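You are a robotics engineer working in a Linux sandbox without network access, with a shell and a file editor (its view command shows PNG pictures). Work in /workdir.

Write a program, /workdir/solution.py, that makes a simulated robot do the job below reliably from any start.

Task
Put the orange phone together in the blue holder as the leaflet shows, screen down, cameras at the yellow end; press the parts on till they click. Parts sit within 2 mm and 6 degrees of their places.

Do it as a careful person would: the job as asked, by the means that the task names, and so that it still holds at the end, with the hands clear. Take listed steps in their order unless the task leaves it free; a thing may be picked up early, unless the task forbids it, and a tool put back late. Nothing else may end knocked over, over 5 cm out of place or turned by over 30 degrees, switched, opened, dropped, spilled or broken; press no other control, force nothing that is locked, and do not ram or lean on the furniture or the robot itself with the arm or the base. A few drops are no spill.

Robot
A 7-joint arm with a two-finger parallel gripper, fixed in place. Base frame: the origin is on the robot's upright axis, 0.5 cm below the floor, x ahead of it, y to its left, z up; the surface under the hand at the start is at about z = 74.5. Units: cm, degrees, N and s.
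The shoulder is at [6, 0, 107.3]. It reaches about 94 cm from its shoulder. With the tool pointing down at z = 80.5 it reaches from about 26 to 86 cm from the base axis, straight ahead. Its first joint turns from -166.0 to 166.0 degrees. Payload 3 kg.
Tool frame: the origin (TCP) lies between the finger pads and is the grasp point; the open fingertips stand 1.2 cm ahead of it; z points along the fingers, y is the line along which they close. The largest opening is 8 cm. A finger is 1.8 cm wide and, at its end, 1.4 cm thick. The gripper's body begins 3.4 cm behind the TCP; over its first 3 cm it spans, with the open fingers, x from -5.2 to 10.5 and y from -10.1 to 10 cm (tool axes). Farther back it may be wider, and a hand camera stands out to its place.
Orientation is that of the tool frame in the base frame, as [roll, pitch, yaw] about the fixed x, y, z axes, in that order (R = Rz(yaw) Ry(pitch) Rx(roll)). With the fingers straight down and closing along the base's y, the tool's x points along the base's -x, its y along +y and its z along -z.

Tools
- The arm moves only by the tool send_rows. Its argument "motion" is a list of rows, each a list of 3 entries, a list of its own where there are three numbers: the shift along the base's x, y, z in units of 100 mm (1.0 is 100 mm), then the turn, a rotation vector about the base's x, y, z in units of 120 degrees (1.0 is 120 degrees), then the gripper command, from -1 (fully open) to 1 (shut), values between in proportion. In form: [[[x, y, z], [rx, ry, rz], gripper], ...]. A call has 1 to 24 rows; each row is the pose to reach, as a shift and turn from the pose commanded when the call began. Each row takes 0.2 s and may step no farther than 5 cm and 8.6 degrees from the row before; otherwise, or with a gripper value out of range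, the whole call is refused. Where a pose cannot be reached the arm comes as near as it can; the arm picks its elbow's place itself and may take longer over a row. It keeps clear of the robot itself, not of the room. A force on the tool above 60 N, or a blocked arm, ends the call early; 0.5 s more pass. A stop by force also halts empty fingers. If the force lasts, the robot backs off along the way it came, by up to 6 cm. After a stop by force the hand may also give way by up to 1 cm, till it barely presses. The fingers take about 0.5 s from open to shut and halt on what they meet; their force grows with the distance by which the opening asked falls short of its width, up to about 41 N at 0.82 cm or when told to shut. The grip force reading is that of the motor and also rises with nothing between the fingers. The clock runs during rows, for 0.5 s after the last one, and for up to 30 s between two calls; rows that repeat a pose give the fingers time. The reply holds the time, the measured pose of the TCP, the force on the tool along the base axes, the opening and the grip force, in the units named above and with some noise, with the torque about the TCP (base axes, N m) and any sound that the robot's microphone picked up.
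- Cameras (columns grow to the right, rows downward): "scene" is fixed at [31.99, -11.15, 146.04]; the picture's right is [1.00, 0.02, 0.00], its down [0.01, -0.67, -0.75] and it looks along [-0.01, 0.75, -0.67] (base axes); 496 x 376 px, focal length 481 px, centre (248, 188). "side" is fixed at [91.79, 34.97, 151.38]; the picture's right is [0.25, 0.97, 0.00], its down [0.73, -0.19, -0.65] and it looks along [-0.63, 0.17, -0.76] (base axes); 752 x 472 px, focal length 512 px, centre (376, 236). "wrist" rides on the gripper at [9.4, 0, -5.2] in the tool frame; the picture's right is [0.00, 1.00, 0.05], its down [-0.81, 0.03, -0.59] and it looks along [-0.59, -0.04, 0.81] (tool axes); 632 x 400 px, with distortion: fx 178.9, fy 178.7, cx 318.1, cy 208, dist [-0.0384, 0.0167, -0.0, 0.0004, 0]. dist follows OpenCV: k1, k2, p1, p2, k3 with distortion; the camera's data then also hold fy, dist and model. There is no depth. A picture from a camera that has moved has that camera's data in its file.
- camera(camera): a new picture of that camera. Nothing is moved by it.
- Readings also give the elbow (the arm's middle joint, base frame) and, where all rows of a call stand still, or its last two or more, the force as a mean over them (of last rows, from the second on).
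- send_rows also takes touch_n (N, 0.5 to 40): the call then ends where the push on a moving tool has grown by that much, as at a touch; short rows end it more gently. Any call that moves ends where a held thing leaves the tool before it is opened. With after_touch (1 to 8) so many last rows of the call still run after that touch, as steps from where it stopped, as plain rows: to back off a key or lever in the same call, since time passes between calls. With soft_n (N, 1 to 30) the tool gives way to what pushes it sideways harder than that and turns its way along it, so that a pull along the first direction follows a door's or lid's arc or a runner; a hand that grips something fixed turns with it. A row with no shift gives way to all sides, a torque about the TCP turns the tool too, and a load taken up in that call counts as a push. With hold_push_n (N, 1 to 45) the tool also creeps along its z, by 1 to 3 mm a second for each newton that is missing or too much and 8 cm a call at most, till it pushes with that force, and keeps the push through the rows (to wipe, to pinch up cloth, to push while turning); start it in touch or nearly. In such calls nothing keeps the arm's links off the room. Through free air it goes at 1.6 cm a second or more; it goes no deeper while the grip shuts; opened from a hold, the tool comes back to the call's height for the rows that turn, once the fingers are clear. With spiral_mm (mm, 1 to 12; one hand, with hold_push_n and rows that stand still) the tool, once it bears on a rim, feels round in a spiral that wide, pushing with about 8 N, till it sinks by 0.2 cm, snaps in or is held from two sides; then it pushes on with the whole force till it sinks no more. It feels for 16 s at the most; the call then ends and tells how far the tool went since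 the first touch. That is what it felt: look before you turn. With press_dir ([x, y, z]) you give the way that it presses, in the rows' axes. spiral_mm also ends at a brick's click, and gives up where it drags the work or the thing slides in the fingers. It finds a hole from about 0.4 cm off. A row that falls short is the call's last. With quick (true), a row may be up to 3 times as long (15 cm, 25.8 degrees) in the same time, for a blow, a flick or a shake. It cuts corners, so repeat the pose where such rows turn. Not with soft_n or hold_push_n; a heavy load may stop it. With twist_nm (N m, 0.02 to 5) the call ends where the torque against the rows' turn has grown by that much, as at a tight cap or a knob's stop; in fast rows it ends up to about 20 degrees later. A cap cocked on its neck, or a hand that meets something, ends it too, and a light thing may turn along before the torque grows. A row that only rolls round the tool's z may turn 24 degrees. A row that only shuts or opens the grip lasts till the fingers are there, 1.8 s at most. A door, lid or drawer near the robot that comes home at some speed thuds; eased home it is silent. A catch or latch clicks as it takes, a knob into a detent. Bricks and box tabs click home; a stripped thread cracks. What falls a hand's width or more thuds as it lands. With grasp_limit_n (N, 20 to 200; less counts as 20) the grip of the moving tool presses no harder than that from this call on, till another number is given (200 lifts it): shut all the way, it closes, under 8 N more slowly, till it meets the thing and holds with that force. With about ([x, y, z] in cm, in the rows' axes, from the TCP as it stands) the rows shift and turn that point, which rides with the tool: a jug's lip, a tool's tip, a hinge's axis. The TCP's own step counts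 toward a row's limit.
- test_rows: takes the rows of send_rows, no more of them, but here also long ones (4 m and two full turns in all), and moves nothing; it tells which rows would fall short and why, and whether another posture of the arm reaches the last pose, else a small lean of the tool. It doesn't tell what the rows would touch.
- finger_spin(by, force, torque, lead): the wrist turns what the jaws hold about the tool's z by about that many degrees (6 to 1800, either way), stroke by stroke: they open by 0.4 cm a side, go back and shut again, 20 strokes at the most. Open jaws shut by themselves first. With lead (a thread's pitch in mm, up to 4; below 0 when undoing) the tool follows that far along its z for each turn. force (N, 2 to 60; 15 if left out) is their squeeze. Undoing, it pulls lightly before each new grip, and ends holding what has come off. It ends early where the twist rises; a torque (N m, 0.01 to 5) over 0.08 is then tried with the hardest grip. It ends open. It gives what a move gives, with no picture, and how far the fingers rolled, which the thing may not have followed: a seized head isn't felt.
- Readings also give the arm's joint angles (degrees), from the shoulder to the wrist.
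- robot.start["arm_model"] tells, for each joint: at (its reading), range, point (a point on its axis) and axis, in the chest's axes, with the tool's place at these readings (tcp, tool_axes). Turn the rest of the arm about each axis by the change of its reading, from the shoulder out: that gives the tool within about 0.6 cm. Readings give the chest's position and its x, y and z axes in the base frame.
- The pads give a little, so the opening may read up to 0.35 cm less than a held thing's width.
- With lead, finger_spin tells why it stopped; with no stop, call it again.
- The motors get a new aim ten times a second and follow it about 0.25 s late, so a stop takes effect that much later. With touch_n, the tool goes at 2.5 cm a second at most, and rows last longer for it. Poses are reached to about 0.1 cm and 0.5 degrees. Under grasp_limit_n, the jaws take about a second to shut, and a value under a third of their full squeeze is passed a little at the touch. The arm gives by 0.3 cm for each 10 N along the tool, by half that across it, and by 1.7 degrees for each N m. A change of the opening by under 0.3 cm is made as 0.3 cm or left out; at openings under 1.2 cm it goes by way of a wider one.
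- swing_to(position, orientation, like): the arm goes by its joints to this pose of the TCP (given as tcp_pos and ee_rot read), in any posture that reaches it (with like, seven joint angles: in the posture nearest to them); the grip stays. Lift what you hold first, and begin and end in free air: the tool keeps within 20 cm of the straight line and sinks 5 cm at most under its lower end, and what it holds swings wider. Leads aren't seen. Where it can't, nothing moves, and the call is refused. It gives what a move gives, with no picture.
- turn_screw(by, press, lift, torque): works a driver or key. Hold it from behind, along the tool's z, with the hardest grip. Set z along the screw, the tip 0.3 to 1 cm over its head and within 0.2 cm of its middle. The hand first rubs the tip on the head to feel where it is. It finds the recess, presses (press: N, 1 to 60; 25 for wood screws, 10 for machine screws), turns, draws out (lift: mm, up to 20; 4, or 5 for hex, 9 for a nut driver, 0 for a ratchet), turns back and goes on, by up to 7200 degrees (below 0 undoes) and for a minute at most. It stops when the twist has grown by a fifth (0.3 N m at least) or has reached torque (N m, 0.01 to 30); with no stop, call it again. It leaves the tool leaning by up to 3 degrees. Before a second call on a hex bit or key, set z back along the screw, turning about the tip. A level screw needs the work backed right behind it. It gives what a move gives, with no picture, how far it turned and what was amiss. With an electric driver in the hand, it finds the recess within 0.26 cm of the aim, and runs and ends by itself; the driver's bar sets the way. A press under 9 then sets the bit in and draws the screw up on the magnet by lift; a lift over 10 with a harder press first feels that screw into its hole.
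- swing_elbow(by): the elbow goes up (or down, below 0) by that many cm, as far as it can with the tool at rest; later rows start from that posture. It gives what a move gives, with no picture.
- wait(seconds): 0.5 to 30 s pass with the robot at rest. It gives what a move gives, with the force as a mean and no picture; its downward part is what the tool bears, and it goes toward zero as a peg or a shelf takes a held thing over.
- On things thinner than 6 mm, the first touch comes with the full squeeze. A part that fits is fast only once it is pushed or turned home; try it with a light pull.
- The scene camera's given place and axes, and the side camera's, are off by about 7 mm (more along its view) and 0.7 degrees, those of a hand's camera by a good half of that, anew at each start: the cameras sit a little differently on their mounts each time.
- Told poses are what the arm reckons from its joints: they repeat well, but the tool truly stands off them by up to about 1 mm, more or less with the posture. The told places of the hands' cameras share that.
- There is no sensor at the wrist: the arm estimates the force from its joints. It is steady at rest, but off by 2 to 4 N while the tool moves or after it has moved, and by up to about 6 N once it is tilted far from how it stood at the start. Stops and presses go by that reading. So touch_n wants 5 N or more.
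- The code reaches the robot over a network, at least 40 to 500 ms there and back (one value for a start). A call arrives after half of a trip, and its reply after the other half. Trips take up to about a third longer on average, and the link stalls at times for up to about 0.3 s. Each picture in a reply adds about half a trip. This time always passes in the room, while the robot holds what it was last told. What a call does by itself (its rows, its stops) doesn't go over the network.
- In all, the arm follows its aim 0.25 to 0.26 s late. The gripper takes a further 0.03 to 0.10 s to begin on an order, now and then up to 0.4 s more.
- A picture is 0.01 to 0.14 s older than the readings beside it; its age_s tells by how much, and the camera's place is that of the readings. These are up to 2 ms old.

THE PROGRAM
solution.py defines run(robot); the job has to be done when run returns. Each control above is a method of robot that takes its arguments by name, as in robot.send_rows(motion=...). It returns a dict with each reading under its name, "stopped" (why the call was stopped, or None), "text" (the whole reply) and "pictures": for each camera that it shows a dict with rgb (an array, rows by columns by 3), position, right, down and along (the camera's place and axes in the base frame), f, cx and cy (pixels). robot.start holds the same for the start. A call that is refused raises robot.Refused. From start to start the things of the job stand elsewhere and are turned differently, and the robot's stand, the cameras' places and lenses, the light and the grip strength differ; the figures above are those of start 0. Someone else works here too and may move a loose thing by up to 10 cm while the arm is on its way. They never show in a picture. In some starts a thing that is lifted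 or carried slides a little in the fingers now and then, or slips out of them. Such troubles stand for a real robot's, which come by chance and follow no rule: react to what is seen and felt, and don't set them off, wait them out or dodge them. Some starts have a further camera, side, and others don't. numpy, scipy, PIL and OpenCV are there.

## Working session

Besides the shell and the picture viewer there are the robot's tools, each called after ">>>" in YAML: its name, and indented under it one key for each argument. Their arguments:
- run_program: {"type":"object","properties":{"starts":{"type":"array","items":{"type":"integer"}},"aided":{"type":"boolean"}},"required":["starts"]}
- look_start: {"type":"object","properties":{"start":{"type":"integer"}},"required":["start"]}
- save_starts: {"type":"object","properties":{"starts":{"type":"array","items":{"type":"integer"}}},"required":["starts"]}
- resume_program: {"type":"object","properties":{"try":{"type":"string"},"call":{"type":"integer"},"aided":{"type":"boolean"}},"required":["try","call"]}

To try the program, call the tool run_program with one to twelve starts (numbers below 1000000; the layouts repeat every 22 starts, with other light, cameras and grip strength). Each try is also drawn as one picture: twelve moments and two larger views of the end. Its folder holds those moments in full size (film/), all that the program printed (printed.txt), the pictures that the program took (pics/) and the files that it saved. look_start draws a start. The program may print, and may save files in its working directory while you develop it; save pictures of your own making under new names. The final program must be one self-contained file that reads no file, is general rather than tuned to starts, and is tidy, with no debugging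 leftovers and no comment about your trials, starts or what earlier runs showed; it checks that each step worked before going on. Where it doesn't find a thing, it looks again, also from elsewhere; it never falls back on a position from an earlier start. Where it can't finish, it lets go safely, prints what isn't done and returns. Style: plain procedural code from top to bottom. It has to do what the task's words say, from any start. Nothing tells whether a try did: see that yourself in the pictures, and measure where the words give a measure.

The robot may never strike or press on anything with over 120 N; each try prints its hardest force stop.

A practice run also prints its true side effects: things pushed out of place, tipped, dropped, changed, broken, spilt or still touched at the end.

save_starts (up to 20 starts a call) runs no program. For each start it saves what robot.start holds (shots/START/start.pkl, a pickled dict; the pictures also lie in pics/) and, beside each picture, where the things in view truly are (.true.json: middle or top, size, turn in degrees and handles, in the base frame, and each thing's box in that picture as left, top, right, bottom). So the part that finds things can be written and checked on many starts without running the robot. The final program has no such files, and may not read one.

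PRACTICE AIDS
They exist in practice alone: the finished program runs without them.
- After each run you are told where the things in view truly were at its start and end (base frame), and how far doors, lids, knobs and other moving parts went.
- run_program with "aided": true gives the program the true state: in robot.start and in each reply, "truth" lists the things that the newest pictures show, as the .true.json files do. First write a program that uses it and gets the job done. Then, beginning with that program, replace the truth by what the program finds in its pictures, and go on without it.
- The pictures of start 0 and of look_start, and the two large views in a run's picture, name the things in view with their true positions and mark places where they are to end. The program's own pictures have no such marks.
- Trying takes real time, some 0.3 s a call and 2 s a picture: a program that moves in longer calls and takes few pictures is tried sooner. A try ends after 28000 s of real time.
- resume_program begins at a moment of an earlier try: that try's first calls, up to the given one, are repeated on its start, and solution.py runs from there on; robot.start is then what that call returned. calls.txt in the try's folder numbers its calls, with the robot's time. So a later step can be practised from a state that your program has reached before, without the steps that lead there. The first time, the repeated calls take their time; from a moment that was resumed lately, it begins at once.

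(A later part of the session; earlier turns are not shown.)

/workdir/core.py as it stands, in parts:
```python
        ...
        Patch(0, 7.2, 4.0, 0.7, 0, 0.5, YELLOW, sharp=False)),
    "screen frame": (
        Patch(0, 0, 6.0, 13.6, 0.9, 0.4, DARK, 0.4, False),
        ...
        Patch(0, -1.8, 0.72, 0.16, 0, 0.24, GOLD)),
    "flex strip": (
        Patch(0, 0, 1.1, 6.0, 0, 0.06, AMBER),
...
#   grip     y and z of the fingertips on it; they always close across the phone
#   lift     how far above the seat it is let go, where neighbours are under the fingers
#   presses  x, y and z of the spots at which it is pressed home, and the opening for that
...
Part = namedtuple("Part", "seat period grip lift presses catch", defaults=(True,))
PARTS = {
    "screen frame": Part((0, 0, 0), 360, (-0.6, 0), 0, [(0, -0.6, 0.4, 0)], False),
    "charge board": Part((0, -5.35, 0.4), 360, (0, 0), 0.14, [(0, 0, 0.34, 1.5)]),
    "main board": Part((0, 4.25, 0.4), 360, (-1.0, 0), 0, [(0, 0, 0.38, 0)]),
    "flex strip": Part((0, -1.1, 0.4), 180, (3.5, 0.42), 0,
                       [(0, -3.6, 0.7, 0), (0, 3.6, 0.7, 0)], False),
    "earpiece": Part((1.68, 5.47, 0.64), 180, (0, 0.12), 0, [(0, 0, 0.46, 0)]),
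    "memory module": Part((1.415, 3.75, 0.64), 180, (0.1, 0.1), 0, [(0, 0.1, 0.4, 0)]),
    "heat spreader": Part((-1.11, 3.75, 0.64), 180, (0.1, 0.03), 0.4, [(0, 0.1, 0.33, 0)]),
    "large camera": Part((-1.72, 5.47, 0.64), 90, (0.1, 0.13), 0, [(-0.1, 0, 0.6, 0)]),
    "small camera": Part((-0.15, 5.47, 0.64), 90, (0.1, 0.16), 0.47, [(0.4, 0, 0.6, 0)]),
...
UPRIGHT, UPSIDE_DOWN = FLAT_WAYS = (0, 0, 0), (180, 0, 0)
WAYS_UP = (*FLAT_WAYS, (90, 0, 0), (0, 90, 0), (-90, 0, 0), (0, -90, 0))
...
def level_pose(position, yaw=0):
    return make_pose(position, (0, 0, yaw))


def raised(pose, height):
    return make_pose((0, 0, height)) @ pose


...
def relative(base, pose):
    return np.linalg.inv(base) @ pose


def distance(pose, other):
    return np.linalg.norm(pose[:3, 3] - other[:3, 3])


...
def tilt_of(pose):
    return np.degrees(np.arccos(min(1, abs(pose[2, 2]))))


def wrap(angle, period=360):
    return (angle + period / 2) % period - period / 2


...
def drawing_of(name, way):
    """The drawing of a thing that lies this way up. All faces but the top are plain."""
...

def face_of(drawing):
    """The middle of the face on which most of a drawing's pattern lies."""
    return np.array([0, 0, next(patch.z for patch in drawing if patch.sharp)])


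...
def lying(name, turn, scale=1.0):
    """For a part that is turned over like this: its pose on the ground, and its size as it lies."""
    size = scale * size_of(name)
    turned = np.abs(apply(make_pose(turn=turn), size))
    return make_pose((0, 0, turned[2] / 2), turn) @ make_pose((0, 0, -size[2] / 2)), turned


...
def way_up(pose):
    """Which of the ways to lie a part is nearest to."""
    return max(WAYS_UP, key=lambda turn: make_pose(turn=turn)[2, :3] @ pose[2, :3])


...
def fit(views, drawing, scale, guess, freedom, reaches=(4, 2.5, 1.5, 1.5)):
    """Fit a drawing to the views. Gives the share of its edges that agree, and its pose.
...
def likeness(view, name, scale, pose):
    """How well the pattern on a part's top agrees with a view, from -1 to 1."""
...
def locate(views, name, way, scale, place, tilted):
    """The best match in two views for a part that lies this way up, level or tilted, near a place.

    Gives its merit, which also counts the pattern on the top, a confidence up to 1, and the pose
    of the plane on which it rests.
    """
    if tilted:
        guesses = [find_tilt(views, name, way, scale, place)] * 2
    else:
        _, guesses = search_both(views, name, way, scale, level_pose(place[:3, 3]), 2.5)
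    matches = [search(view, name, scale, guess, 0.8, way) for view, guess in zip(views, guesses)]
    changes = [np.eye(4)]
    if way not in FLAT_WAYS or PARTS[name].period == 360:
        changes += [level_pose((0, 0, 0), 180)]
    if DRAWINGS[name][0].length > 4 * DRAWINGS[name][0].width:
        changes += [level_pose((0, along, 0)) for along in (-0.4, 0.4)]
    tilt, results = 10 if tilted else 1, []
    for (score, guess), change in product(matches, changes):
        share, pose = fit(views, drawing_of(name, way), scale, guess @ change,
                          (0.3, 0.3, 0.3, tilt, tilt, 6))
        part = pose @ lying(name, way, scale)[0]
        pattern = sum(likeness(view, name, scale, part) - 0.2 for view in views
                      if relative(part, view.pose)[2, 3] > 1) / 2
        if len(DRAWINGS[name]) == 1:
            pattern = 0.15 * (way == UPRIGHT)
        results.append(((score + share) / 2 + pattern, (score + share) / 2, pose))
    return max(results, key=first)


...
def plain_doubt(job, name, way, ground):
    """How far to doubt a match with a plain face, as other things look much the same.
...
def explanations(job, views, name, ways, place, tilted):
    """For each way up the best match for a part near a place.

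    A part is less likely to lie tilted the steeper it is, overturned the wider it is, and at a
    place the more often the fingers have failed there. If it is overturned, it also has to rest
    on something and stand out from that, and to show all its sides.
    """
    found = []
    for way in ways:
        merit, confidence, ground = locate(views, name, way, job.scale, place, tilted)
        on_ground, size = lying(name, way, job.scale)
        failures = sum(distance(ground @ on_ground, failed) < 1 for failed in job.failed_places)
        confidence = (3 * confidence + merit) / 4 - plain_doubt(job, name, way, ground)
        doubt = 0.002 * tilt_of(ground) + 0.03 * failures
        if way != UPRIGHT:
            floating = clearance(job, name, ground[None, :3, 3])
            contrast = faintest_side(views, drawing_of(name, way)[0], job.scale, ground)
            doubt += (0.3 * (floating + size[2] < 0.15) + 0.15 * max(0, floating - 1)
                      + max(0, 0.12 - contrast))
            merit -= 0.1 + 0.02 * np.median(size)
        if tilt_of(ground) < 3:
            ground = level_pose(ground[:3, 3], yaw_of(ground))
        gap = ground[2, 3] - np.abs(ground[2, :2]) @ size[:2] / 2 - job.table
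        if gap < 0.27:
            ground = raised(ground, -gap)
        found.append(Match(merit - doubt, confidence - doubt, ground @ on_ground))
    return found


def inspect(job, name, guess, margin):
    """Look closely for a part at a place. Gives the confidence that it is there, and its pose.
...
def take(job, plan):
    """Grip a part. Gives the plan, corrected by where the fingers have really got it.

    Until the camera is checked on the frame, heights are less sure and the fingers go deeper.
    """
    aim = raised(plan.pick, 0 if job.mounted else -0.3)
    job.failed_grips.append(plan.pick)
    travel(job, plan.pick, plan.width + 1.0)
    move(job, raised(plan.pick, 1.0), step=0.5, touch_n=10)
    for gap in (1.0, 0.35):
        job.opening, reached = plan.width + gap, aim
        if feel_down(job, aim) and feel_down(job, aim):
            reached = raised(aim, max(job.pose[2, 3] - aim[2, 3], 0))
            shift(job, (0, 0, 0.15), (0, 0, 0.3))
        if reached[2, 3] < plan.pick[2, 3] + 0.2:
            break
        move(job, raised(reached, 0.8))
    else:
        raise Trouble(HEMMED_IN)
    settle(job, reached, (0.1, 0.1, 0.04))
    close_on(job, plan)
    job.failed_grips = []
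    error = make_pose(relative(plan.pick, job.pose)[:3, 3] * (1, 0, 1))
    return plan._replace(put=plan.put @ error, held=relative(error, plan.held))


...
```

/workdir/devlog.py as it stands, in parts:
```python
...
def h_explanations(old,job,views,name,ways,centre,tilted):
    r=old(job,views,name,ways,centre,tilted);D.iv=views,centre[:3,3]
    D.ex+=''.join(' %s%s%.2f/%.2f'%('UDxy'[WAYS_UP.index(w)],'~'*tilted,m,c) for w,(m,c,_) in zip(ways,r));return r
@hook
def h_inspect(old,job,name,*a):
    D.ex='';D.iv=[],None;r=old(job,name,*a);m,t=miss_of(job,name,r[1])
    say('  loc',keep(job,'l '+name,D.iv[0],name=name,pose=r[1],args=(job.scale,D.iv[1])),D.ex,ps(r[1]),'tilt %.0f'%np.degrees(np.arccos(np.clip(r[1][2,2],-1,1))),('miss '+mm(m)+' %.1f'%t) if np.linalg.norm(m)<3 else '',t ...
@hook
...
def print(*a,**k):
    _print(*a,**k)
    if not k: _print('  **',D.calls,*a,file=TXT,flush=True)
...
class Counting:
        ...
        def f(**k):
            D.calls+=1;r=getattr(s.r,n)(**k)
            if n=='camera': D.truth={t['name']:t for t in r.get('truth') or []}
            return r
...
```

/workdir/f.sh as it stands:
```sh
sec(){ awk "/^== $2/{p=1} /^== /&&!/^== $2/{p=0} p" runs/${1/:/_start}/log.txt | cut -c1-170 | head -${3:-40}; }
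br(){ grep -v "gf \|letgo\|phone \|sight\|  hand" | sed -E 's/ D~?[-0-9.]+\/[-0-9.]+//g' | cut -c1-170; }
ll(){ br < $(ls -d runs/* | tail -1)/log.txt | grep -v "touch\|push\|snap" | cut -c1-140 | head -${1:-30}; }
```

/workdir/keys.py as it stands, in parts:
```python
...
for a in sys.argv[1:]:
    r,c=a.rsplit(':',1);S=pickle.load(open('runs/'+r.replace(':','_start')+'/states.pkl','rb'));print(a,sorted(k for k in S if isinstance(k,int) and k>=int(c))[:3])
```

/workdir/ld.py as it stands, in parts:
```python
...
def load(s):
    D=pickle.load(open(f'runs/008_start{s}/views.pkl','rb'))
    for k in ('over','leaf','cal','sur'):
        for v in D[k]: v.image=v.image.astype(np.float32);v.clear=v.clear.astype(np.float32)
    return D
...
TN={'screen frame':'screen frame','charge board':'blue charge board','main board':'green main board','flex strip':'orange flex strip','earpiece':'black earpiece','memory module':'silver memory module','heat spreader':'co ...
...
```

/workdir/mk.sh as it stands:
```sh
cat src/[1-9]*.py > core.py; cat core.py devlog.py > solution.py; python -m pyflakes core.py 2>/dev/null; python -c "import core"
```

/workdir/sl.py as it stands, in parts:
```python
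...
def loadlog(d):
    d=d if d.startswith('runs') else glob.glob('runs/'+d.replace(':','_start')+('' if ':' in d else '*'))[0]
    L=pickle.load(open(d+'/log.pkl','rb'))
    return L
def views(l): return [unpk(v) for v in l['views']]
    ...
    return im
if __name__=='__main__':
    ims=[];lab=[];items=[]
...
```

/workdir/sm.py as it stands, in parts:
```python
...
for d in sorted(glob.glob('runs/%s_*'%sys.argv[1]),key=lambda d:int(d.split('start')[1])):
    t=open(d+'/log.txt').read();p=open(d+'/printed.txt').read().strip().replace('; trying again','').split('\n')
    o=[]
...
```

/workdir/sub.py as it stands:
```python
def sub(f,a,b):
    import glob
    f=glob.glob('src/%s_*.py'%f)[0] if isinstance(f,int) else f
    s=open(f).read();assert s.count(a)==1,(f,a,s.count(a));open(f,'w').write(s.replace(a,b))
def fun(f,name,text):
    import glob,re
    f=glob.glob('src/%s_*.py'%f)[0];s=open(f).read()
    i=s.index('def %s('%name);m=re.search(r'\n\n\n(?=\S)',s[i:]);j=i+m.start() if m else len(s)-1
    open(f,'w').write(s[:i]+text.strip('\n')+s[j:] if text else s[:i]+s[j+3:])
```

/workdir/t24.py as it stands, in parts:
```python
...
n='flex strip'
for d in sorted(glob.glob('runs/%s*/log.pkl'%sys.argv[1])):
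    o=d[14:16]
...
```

View /workdir/v/a.png

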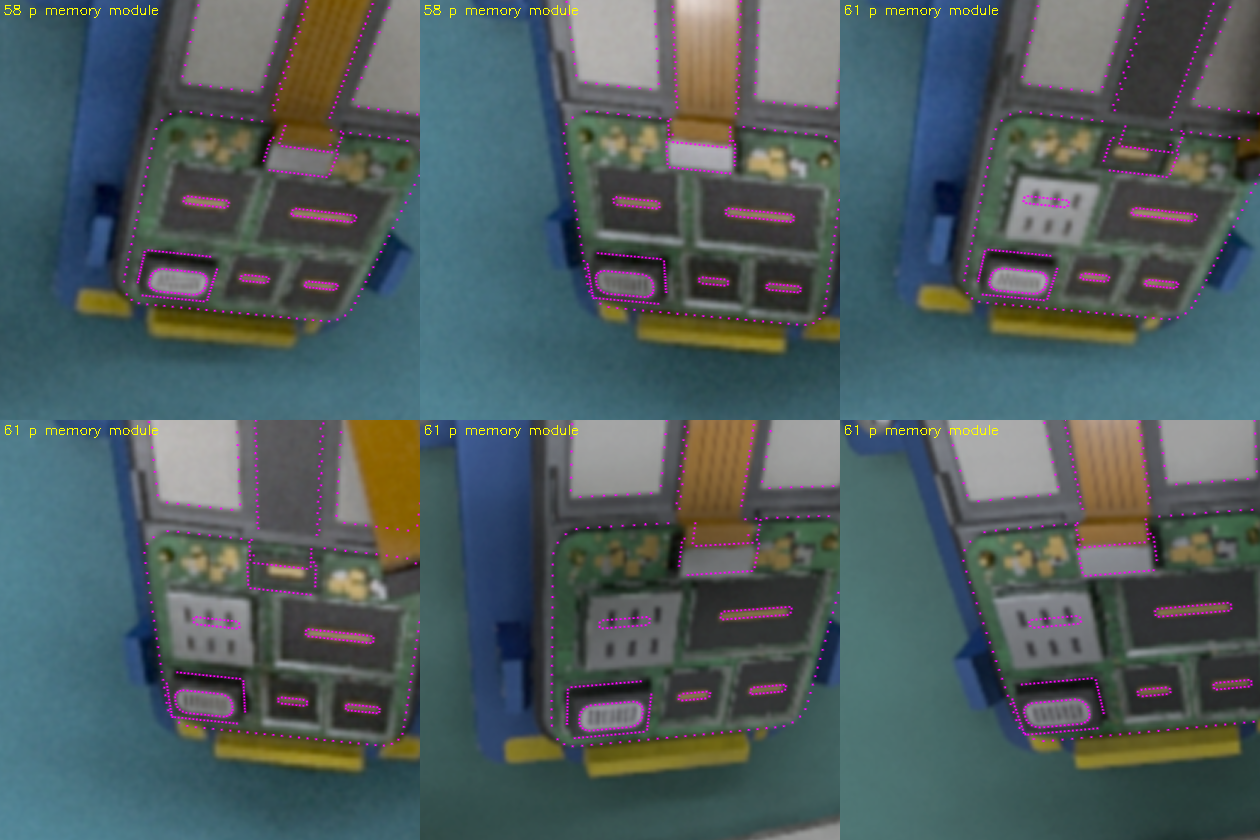

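```bash
cd /workdir && cat > t68.py <<'E'
from sl import *
import collections
C=collections.Counter();N=0
for d in sorted(sum([glob.glob('runs/%s*'%a) for a in sys.argv[1:]],[])):
    try: L=loadlog(d)
    except Exception: continue
    t=open(d+'/printed.txt').read()
    if 'DROP' in t: continue
    o=[];p=None;k=collections.Counter()
    for i,l in enumerate(L):
        n='flex strip';k[l['tag']]+=1
        if n in l.get('mounted',[]) and TN[n] in l['truth'] and 'screen frame' in l['truth'] and 'battery' not in l['mounted']:
            t=l['truth'][TN[n]];f=l['truth']['screen frame']
            m=(np.subtract(t['centre'],f['centre'])@l['phone'][:3,:3]-l['scale']*np.array(PARTS[n].seat))[:2]*10
            e=np.array([*m,wrap(t['yaw']-f['yaw'],180),t['tilt']]);tag=l['tag'][:7]+str(k[l['tag']])
            if p is not None and (np.abs(e-p)>(2.5,2.5,1.5,1.5)).any(): o.append('%s>%s %s'%(pt,tag,e.round().astype(int)))
            p=e;pt=tag
    N+=p is not None
    if o: print(d[5:],'s%.2f'%L[-1]['scale'],' | '.join(o[:4]))
print(N)
E
python t68.py 03 04 05 060 079; sed -n '/== flex/,/== memory/p' runs/079_start4009/log.txt | grep -v "phone\|gf" | sed -E 's/ [UDxy]~?[-0-9.]+\/[-0-9.]+//g'| cut -c1-170 | head -34
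```

```text
030_start33 s1.08 h large1>p small1 [ 0 -1  1  0]
032_start43 s1.03 h louds1>p louds2 [-1  0  1  3] | p vibra5>p batte1 [ 0  1 -1  0]
051_start1014 s1.06 h earpi1>p earpi2 [ 0 -1  0  0]
051_start1035 s1.01 p small2>p louds1 [1 0 3 1]
052_start1035 s1.01 l flex 1>p batte1 [0 0 0 0]
054_start1008 s1.03 h batte1>p batte2 [ 0  0 -1  0]
054_start1013 s1.02 h large1>p large2 [-3  0  0  7] | p small2>p louds1 [-1  0  2  4] | l flex 3>p batte1 [0 0 0 0]
054_start1023 s1.08 h memor1>p memor2 [1 1 0 1] | h batte1>p batte3 [1 0 1 4]
054_start2009 s1.07 h memor1>p memor2 [ 2  0 -3  1] | h louds1>p louds2 [ 1  0 -2  4] | l flex 3>p batte1 [0 0 0 0]
054_start2010 s0.93 p small2>p louds1 [2 0 2 1] | h batte1>p batte2 [0 1 0 0]
079_start4006 s1.06 h memor1>p memor2 [-1  1 -2  4] | p memor2>p heat 1 [0 0 0 0]
079_start4008 s0.95 h memor1>p memor2 [-12  -1  20 172] | p memor2>p heat 1 [-12  -1  21 170] | p heat 2>p large1 [-39  -1  49 158]
079_start4009 s0.97 h earpi1>p earpi2 [ 0  0 -5  0] | p memor2>p heat 1 [ 1  1 -5  5] | h large1>p small1 [ 1  0 -2  1] | h louds1>p louds2 [ 1  0 -1  4]
48
== flex strip call 286 t 532.0 q3 3.3
  loc 54  (55.07 -18.67 74.67) -72.1 tilt 0   T[55.1, -18.6] -72/0 z[74.6, 75.4]
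  take 302 off -0.3 0.3 -0.2 open 1.10/1.07 lean 0 wrist 37
    ! 304 ['stopped in row 10: the held thing left the tool; the command'] (68.67 -8.96 77.60) -151.6
  letgo 304 90.6 5.3 3.2 [-0.8, -0.3, -1.3]
  ** 308 flex strip: it is not in the fingers
  loc 56  (63.92 -12.80 73.68) -61.4 tilt 8   T[64.0, -12.8] -62/9 z[73.0, 74.9]
  loc 57  (63.92 -12.79 73.58) -61.3 tilt 7   T[64.0, -12.8] -62/9 z[73.0, 74.9]
  take 329 off -0.5 -0.4 -0.3 open 1.10/1.07 lean 7 wrist 39
  hand 58  | 0.72 y0.5 r-1.3 | 0.78 y0.8 r-1.3 (66.45 0.66 76.84) -100.4  T[66.5, 0.6] -100/2 z[76.7, 77.7]
  letgo 340 0.2 0.1 0.0 [-1.5, 0.3, 3.6]
  touch 347 -0.2 lean 0
  push 352  10/-2:-0.4 19/-3:-0.5 25/-2:-0.5 29/-2:-0.6 1/-4:-0.2
  touch 356 0.0 lean 0
  push 362  5/1:-0.2 13/0:-0.3 25/-2:-0.3 27/-0:-0.3 35/-3:-0.3 -1/-2:0.0
  loc 59  (66.45 0.60 75.61) 79.5 tilt 0 miss 0.6 -0.1 -0.8 0.0  T[66.4, 0.6] -101/0 z[75.6, 76.3]
== earpiece call 367 t 634.5 q3 4.2
  loc 61  (62.87 -22.04 74.66) -67.5 tilt 0   T[62.9, -22.0] 113/0 z[74.6, 75.1]
  take 387 off -0.1 1.1 -0.4 open 1.34/1.46 lean 0 wrist 44
  hand 62  | 0.87 y0.0 r0.7 | 0.89 y0.5 r0.7 (72.41 -2.22 76.81) -100.5  T[72.4, -2.2] 80/0 z[76.8, 77.2]
  letgo 398 -0.1 -0.4 0.8 [-0.9, -0.6, 4.2]
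  seat earpiece: 1.23/0.71 -0.3 0.7 -0.6 2.0 T -0.7 -0.4 4.0 0
  touch 409 1.0 lean 0
    ! 411 ['heard: snap'] (72.45 -2.10 77.56) 169.3
  push 413  8/-2:0.6 15/-3:-0.1 22/-1:-0.2 -2/-2:0.4
== memory module call 414 t 692.5 q3 3.8
== flex strip call 699 t 1048.7 q3 8.1
  loc 89  (66.48 0.56 75.67) 78.0 tilt 0 miss 1.0 -0.0 -0.2 -1.4  T[66.5, 0.6] -102/4 z[75.6, 76.4]
  nudge 712  -1/-2:16.7 -0/-1:4.7 -0/-1:4.8 4/-2:0.3 -0/-2:14.0
  touch 714 0.4 lean 0
  push 720  9/-1:0.1 20/-3:0.2 23/-1:0.1 27/-0:0.1 31/-2:0.0 1/-2:0.6
  touch 724 0.7 lean 0
  push 730  9/-1:0.3 18/-0:0.1 26/-4:0.0 25/-0:-0.1 32/-4:-0.1 2/-2:0.8
  loc 90  (66.51 0.53 75.68) 78.0 tilt 0 miss 1.2 0.4 -0.1 -1.4  T[66.5, 0.6] -102/4 z[75.6, 76.4]
```

```bash
cd /workdir && sed -n '/== flex strip call 658/,$p' runs/079_start4008/log.txt | grep -B1 "take\|SHOVE" | grep -v "^--\|sight" | sed -E 's/ [Dxy][-0-9.]+\/[-0-9.]+//g; s/ U[-0-9.]+\/[-0-9.]+//'| cut -c1-130 | sed -n 7,30p; python sl.py 079:4008 85,88
```

```text
  SHOVE 994 (66.01 15.81 76.09) -38.7 -> (69.62 21.81 76.09) -38.7  1/0:16.6 1/-0:12.2 5/0:-3.8 -0/-0:-2.1 0/1:0.3 -0/-2:0.7 1/-0:
  take 1190 off 0.2 0.2 0.6 open 0.00/1.04 lean 26 wrist 35
  loc 221  U~0.68/0.63 D~0.58/0.55 (66.63 14.88 75.95) -22.5 tilt 33   T[66.7, 15.2] 156/157 z[74.1, 77.5]
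  take 1222 off -0.1 0.1 13.7 open 1.54/1.13 lean 17 wrist 50
  loc 224  U~0.69/0.61 D~0.57/0.55 (66.70 14.95 75.94) -23.2 tilt 32   T[66.7, 15.2] 156/157 z[74.1, 77.5]
  take 1254 off -0.5 0.3 13.2 open 1.50/1.13 lean 15 wrist 50
  loc 228  U~0.63/0.61 D~0.53/0.51 (66.54 14.71 76.23) -21.8 tilt 28   T[66.7, 15.2] 156/157 z[74.1, 77.5]
  SHOVE 1282 (66.54 14.71 76.23) -21.8 -> (68.47 21.44 76.23) -21.8  0/0:17.0 -0/-0:23.0 2/0:4.4 0/0:9.1 -1/-1:10.3 2/-1:10.2 0/0:
  take 1454 off -0.3 0.1 0.2 open 0.00/1.04 lean 28 wrist 47
  take 1679 off 0.1 -0.4 0.6 open 0.91/1.13 lean 0 wrist 50
  loc 341  U~0.82/0.70 D~0.68/0.81 (50.79 8.73 74.67) -89.5 tilt 0  
  take 1704 off 0.7 -0.4 0.3 open 0.00/1.04 lean 0 wrist -10
  loc 343  U~0.84/0.71 D~0.64/0.77 (50.76 8.74 74.67) -89.3 tilt 0  
  take 1733 off 0.5 0.1 -0.4 open 0.00/1.13 lean 0 wrist 169
  loc 345  U~0.79/0.67 D~0.66/0.78 (50.78 8.77 74.64) -89.3 tilt 0  
  take 1759 off 0.3 0.2 0.1 open 0.00/1.13 lean 0 wrist -11
  loc 347  U~0.75/0.64 D~0.59/0.72 (50.77 8.75 74.65) -89.3 tilt 0  
  SHOVE 1781 (50.77 8.75 74.65) -89.3 -> (43.77 8.88 74.65) -89.3  0/-1:16.8 1/-2:-14.3 1/-1:-26.6 -1/-2:-23.2 2/-3:-25.1 2/-0:-25
  loc 350  U~0.83/0.71 D~0.70/0.68 (47.36 9.00 74.65) -89.7 tilt 0   T[48.0, 9.0] 91/180 z[74.1, 74.8]
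  take 1800 off 0.2 0.6 -0.0 open 0.00/1.04 lean 0 wrist -11
  loc 352  U~0.81/0.70 D~0.66/0.63 (47.34 9.01 74.67) -89.6 tilt 0   T[48.0, 9.0] 91/180 z[74.1, 74.8]
  take 1827 off -0.3 -0.1 0.4 open 0.00/1.13 lean 0 wrist 167
  loc 354  U~0.83/0.70 D~0.60/0.72 (47.32 9.03 74.66) -89.7 tilt 0   T[48.0, 9.0] 91/180 z[74.1, 74.8]
  take 1854 off 0.6 0.7 0.0 open 0.00/1.13 lean 0 wrist -11
```

View /workdir/v/a.png

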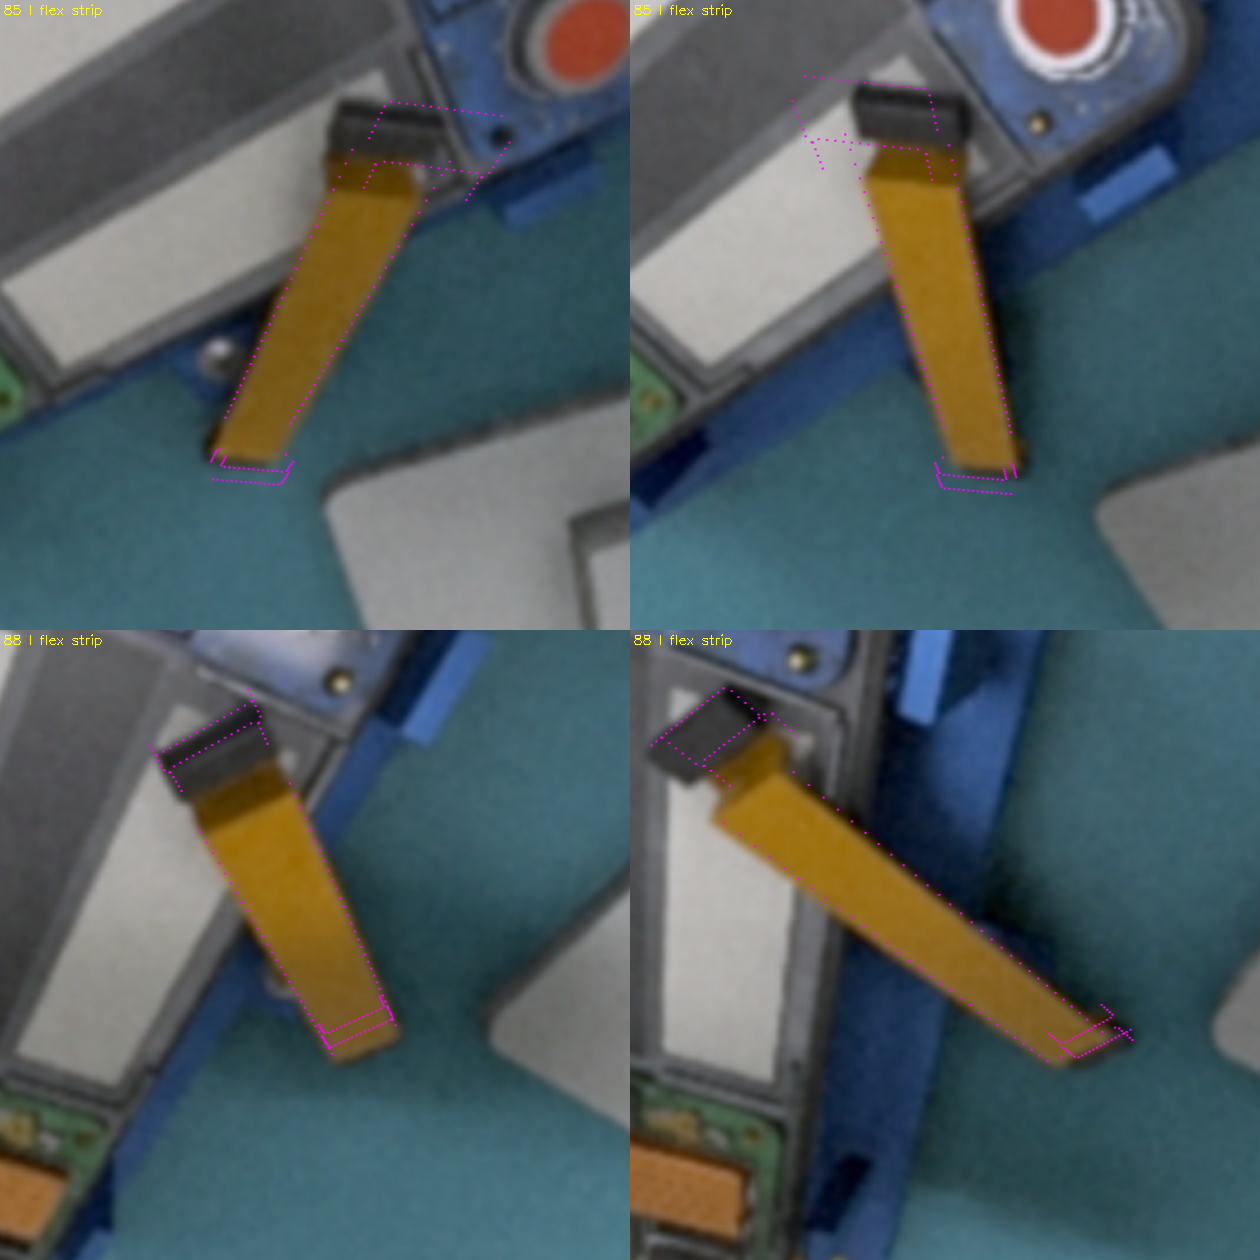

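```bash
cd /workdir && cat > p2.py <<'E'
from sub import *
sub(2,'''"earpiece": Part((1.68, 5.47, 0.64), 180, (0, 0.12), 0, ''','''"earpiece": Part((1.68, 5.47, 0.64), 180, (0, 0.12), 0.18, ''')
sub(2,'''(1.415, 3.75, 0.64), 180, (0.1, 0.1), 0, [(0, 0.1, 0.4, 0)]''','''(1.415, 3.75, 0.64), 180, (0.2, 0.1), 0.4, [(0, 0.1, 0.4, 0)]''')
sub(2,'''(-1.11, 3.75, 0.64), 180, (0.1, 0.03), 0.4, [(0, 0.1, 0.33, 0)]''','''(-1.11, 3.75, 0.64), 180, (0.2, 0.03), 0.44, [(0, 0.3, 0.33, 0)]''')
sub(2,'''90, (0.1, 0.13), 0, ''','''90, (0.1, 0.13), 0.18, ''')
sub(2,"how far above the seat it is let go, where neighbours are under the fingers","how far above the seat it is let go, so that the fingers don't jolt its neighbours")
sub(4,'''    tilt, results = 10 if tilted else 1, []
    for (score, guess), change in product(matches, changes):
        share, pose = fit(views, drawing_of(name, way), scale, guess @ change,
                          (0.3, 0.3, 0.3, tilt, tilt, 6))
        part = pose @ lying(name, way, scale)[0]
        pattern = sum(likeness(view, name, scale, part) - 0.2 for view in views
                      if relative(part, view.pose)[2, 3] > 1) / 2
''','''    drawing, tilt, results = drawing_of(name, way), 10 if tilted else 1, []
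    shows_from_below = way == UPSIDE_DOWN and len(drawing) > 1
    for (score, guess), change in product(matches, changes):
        share, pose = fit(views, drawing, scale, guess @ change, (0.3, 0.3, 0.3, tilt, tilt, 6))
        part = pose @ lying(name, way, scale)[0]
        pattern = sum(likeness(view, name, scale, part) - 0.2 for view in views
                      if shows_from_below or relative(part, view.pose)[2, 3] > 1) / 2
''')
sub(7,'''        failures = sum(distance(ground @ on_ground, failed) < 1 for failed in job.failed_places)
        confidence = (3 * confidence + merit) / 4 - plain_doubt(job, name, way, ground)
        doubt = 0.002 * tilt_of(ground) + 0.03 * failures
''','''        failures = [way_up(failed) for failed in job.failed_places
                    if distance(ground @ on_ground, failed) < 1]
        confidence = (3 * confidence + merit) / 4 - plain_doubt(job, name, way, ground)
        doubt = 0.002 * tilt_of(ground) + 0.03 * len(failures)
        merit -= 0.04 * failures.count(way)
''')
sub(7,'''    Until the camera is checked on the frame, heights are less sure and the fingers go deeper.
    """
    aim = raised(plan.pick, 0 if job.mounted else -0.3)
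''','''    They go deeper where heights are less sure: after a miss, or before the frame is measured.
    """
    aim = raised(plan.pick, -0.3 * max(len(job.failed_grips), not job.mounted))
''')
E
python p2.py; sh mk.sh; cat > t69.py <<'E'
from sl import *
import core
def ins(r,i,L={}):
    if r not in L: L.clear();L[r]=loadlog(r),pickle.load(open('runs/'+r.replace(':','_start')+'/states.pkl','rb'))
    l=L[r][0][i];S=L[r][1];n=l['name'];job=SimpleNamespace(**pickle.loads(S[n][1]));job.shoves=[];job.failed_places=[];job.bare_spots=np.float32(S.get('bare',np.zeros((0,3))))
    core.look_closely=lambda *a:views(l);ex=[];old=core.explanations
    def e(*a): r=old(*a);ex.extend('%s%s%.2f/%.2f'%('UDxy'[WAYS_UP.index(w)],'~'*a[-1],m,c) for w,(m,c,_) in zip(a[3],r));return r
    core.explanations=e;c,P=core.inspect(job,n,level_pose(l['args'][1]),0);core.explanations=old
    T=l['truth'].get(TN[n]);print(r,i,n[:6],*ex,'-> %.2f'%c,P[:3,3].round(1),'tilt %.0f'%np.degrees(np.arccos(P[2,2].clip(-1,1))),T and (T['centre'],T['tilt']),flush=True)
if __name__=='__main__':
    for a in sys.argv[1:]:
        r,I=a.rsplit(':',1)
        for i in I.split(','): ins(r,int(i))
E
python t69.py 079:4008:51,53,85,88,92,221,341,343,350,354 079:4009:56,89 075:3016:77,85 075:3021:177,179; grep -h "loc.* /1[5-8][0-9] z\|loc.*/1[5-8][0-9] z" -l runs/0[67]*/log.txt | while read f; do awk -v f=$f '/^==/{n=$2" "$3} /loc.*\/1[5-8][0-9] z/&&(n=="back shell"||n=="flex strip"){c[n]=c[n]" "$2} END{for(k in c)print f,k,substr(c[k],1,60)}' $f; done
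```

```text
079:4008 51 flex s U1.15/0.92 D0.37/0.31 y0.37/0.42 -> 0.92 [59.5 31.1 75.5] tilt 0 ([59.5, 31.1, 75.9], 0)
079:4008 53 flex s U1.21/0.91 D0.40/0.30 y0.12/0.09 -> 0.91 [66.1 11.8 76.4] tilt 0 ([66.0, 11.7, 76.8], 0)
079:4008 85 flex s U0.41/0.48 D0.41/0.36 y0.03/0.00 U~0.59/0.61 D~0.54/0.57 -> 0.61 [65.6 15.4 76. ] tilt 32 ([65.8, 15.6, 75.7], 158)
079:4008 88 flex s U0.43/0.47 D0.63/0.48 y0.19/0.16 U~0.59/0.60 D~0.61/0.54 -> 0.48 [66.1 15.4 75.6] tilt 180 ([65.8, 15.6, 75.7], 158)
079:4008 92 flex s U0.45/0.51 D0.43/0.39 y-0.03/-0.06 U~0.57/0.60 D~0.54/0.57 -> 0.60 [65.7 15.4 76. ] tilt 32 ([65.8, 15.6, 75.7], 158)
079:4008 221 flex s U0.49/0.48 D0.59/0.49 y0.13/0.10 U~0.70/0.63 D~0.70/0.61 -> 0.61 [66.9 15.5 76.2] tilt 156 ([66.7, 15.2, 75.8], 157)
079:4008 341 flex s U0.85/0.75 D0.81/0.83 y-0.08/0.07 U~0.82/0.70 D~0.82/0.84 -> 0.75 [50.8  8.7 74.7] tilt 0 None
079:4008 343 flex s U0.87/0.77 D0.86/0.83 y0.50/0.57 U~0.88/0.75 D~0.80/0.83 -> 0.77 [50.8  8.7 74.7] tilt 0 None
079:4008 350 flex s U0.84/0.76 D0.87/0.84 y0.46/0.38 U~0.84/0.72 D~0.87/0.84 -> 0.84 [48.4  9.  74.8] tilt 180 ([48.0, 9.0, 74.4], 180)
079:4008 354 flex s U0.84/0.78 D0.83/0.77 y0.55/0.44 U~0.89/0.75 D~0.85/0.79 -> 0.78 [47.3  9.  74.7] tilt 0 ([48.0, 9.0, 74.4], 180)
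079:4009 56 flex s U0.99/0.80 D0.74/0.57 y0.23/0.21 U~1.26/0.96 D~0.84/0.64 -> 0.96 [ 63.9 -12.8  73.7] tilt 8 ([64.0, -12.8, 73.9], 9)
079:4009 89 flex s U1.22/0.95 D0.35/0.26 y0.35/0.37 -> 0.95 [66.5  0.6 75.7] tilt 0 ([66.5, 0.6, 76.0], 4)
075:3016 77 flex s U1.27/0.96 D0.63/0.61 y0.21/0.20 -> 0.96 [63.8 41.1 74.8] tilt 0 ([63.8, 41.1, 75.3], 0)
075:3016 85 flex s U0.52/0.55 D0.11/0.19 y0.03/-0.02 U~0.24/0.32 D~0.26/0.28 -> 0.55 [69.  31.8 74.9] tilt 0 ([68.8, 31.9, 75.5], 0)
075:3021 177 back s U0.90/0.74 D0.27/0.49 U~0.88/0.74 D~0.21/0.42 -> 0.74 [ 3.9 70.7 76.1] tilt 3 ([4.0, 70.7, 76.7], 0)
075:3021 179 back s U0.18/0.27 D0.11/0.21 U~0.80/0.71 D~0.15/0.38 -> 0.71 [34.5 62.5 76.4] tilt 34 ([34.3, 62.8, 77.0], 35)
runs/075_start3015/log.txt back shell  198 199 201 202 203 205 206 207 209 210 211 213 214 215 220
runs/079_start4008/log.txt flex strip  84 85 87 88 89 91 92 94 95 96 98 99 100 102 103 104 106 107
```

```bash
cd /workdir && cat > p3.py <<'E'
from sub import *
sub(7,'''            merit -= 0.1 + 0.02 * np.median(size)
''','''            merit -= 0 if shows_pattern(name, way) else 0.1 + 0.02 * np.median(size)
''')
sub(4,'''    drawing, tilt, results = drawing_of(name, way), 10 if tilted else 1, []
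    shows_from_below = way == UPSIDE_DOWN and len(drawing) > 1
''','''    drawing, tilt, results = drawing_of(name, way), 10 if tilted else 1, []
''')
sub(4,"if shows_from_below or","if shows_pattern(name, way) or")
sub(4,'''def face_of(drawing):''','''def shows_pattern(name, way):
    """Whether the pattern of a part's top is to be seen from above when it lies this way up."""
    return way == UPRIGHT or (way == UPSIDE_DOWN and len(drawing_of(name, way)) > 1)


def face_of(drawing):''')
E
python p3.py; sh mk.sh; python t69.py 079:4008:85,88,341 075:3015:198,199,202; . ./f.sh; sec 075:3015 "back shell" 150 | grep -v "gf \|letgo\|phone \|sight\|  hand\|push" | sed -E 's/ [UD][-0-9.]+\/[-0-9.]+//g' | grep -B1 "take\|SHOVE\|DROP" | grep -v "^--" | cut -c1-140| head -24
```

```text
079:4008 85 flex s U0.41/0.48 D0.53/0.36 y0.03/0.00 U~0.59/0.61 D~0.66/0.57 -> 0.57 [66.  15.8 76.1] tilt 158 ([65.8, 15.6, 75.7], 158)
079:4008 88 flex s U0.43/0.47 D0.75/0.48 y0.19/0.16 U~0.59/0.60 D~0.73/0.54 -> 0.48 [66.1 15.4 75.6] tilt 180 ([65.8, 15.6, 75.7], 158)
079:4008 341 flex s U0.85/0.75 D0.93/0.83 y-0.08/0.07 U~0.82/0.70 D~0.94/0.84 -> 0.84 [51.5  8.7 74.8] tilt 180 None
075:3015 198 back s U0.62/0.62 D1.26/0.71 U~0.08/0.18 D~-0.29/-0.31 -> 0.71 [65.6  9.9 74.7] tilt 176 ([65.6, 9.9, 74.3], 171)
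075:3015 199 back s U0.64/0.60 D0.04/0.08 U~0.66/0.61 D~0.17/0.17 -> 0.61 [65.4  9.9 73.3] tilt 0 ([65.6, 9.9, 74.3], 171)
075:3015 202 back s U0.52/0.54 D0.44/0.43 U~0.35/0.52 D~0.19/0.17 -> 0.54 [71.6 10.8 73.3] tilt 0 ([71.7, 10.7, 74.3], 171)
  loc 187  U~0.97/0.81 D~0.44/0.66 (67.38 -15.55 74.65) -78.9 tilt 0   T[67.3, -15.5] -79/0 z[74.6, 75.8]
  take 1741 off 0.2 0.5 0.4 open 6.01/6.11 lean 0 wrist 26
  ** 1749 back shell: DROP 36/39
    ! 1766 ['stopped in row 6: the force on the tool passed its limit at '] (69.56 18.05 76.56) -179.6
    FORCE passed its limit at 62 N (the readings are from after the st 7.1 ['carry', 'take', 'feel_down', 'move', 'follow']
  take 1773 off 0.3 -0.2 16.7 open 6.40/6.11 lean 23 wrist -15
  loc 192  U~0.85/0.74 D~0.37/0.44 (65.28 18.48 75.07) -90.7 tilt 35   T[65.3, 18.1] -91/36 z[73.2, 77.7]
  take 1801 off 0.2 -0.7 15.5 open 6.51/6.11 lean 23 wrist -16
  loc 194  U~0.79/0.70 D~0.38/0.45 (65.36 18.54 75.07) -89.3 tilt 35   T[65.3, 18.2] -89/36 z[73.2, 77.7]
  take 1829 off -0.0 0.3 17.0 open 6.51/6.11 lean 23 wrist -15
  loc 196  U~0.74/0.66 D~0.36/0.44 (65.44 18.54 75.06) -88.5 tilt 35   T[65.5, 18.2] -89/36 z[73.2, 77.7]
  SHOVE 1850 (65.44 18.54 75.06) -88.5 -> (65.61 11.54 75.06) -88.5  -0/-3:15.1 -1/-3:12.3 1/-3:-0.7 -1/-3:2.5 -0/-3:1.7 1/-3:0.7 3/-1:2.9 1
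  SWING 1866 (52.69 17.87 102.33) -158.9 [128.0, 15.3, -109.2, 131.2, 17.5, 55.2, -13.2] [25.2, -4.8, -4.3, 131.7, -0.6, 53.2, 0.5]
  SHOVE 1874 (65.39 9.91 73.25) -83.1 -> (72.38 10.08 73.25) -83.1  -0/-3:244.0 3/-3:14.9 2/-2:-23.5 3/-3:-34.5 0/-2:-30.7 1/-2:-33.0 1/-5:-
  loc 215  U~0.67/0.67 D~0.40/0.47 (72.13 10.56 73.77) -84.2 tilt 9   T[71.7, 10.7] 96/171 z[73.2, 75.3]
  take 1944 off 0.6 2.0 -0.1 open 6.01/6.11 lean 9 wrist -3
  loc 225  U~0.80/0.75 D~0.19/0.26 (65.17 21.85 75.49) -89.1 tilt 0 miss -0.2 -2.3 -3.4 -0.1  T[64.9, 21.9] 91/180 z[76.6, 77.9]
  take 2057 off -0.7 -0.5 0.2 open 6.04/6.11 lean 0 wrist -20
  loc 234  U~0.78/0.74 D~0.17/0.24 (65.21 21.83 75.50) -89.0 tilt 0 miss -0.0 -1.9 -3.3 -0.0  T[65.0, 21.9] 91/180 z[76.6, 77.9]
  take 2167 off 0.1 -0.2 -0.0 open 6.04/6.11 lean 0 wrist -19
  loc 243  U~0.79/0.75 D~0.19/0.26 (65.23 21.84 75.48) -89.1 tilt 0 miss -0.1 -1.7 -3.5 -0.2  T[65.0, 21.8] 91/180 z[76.6, 77.9]
  take 2278 off -0.3 0.2 0.3 open 6.04/6.11 lean 0 wrist -20
```

```bash
cd /workdir && ls && sh mk.sh && wc -l core.py solution.py && python -m pyflakes core.py; awk 'length>100' core.py | head
```

```text
H.pkl
HP.pkl
a.py
an.py
b.py
ba.py
bare.pkl
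cal8.pkl
core.py
dev.py
devlog.py
e1.py
ev.py
ev_a.pkl
evs.py
ex1.py
ex2.py
ex3.py
exl.py
exl2.py
exlib.py
f.sh
fin.py
fin2.py
flat.pkl
flex.pkl
inject.py
keys.py
ld.py
log.txt
meas.py
mk.sh
mkset.py
mont.py
mr.sh
p.py
p1.py
p2.py
p3.py
pics
rs.py
runs
set.pkl
shots
show.py
sl.py
sm.py
so.py
solution.py
src
src_v1
src_v2
src_v3
src_v4
src_v5
start0
sub.py
t1.py
t10.py
t11.py
t12.py
t13.py
t14.py
t15.py
t16.py
t17.py
t18.py
t19.py
t2.py
t20.py
t21.py
t22.py
t23.py
t24.py
t25.py
t26.py
t27.py
t28.py
t29.py
t3.py
t30.py
t31.py
t32.py
t33.py
t34.py
t35.py
t36.py
t37.py
t38.py
t39.py
t4.py
t40.py
t41.py
t42.py
t43.py
t44.py
t45.py
t46.py
t47.py
t48.py
t49.py
t5.py
t50.py
t6.py
t60.py
t61.py
t62.py
t63.py
t64.py
t65.py
t66.py
t67.py
t68.py
t69.py
t7.py
t8.py
t9.py
tilt.pkl
tr.py
v
  1999 core.py
  2143 solution.py
  4142 total
python3.13: No module named pyflakes
```

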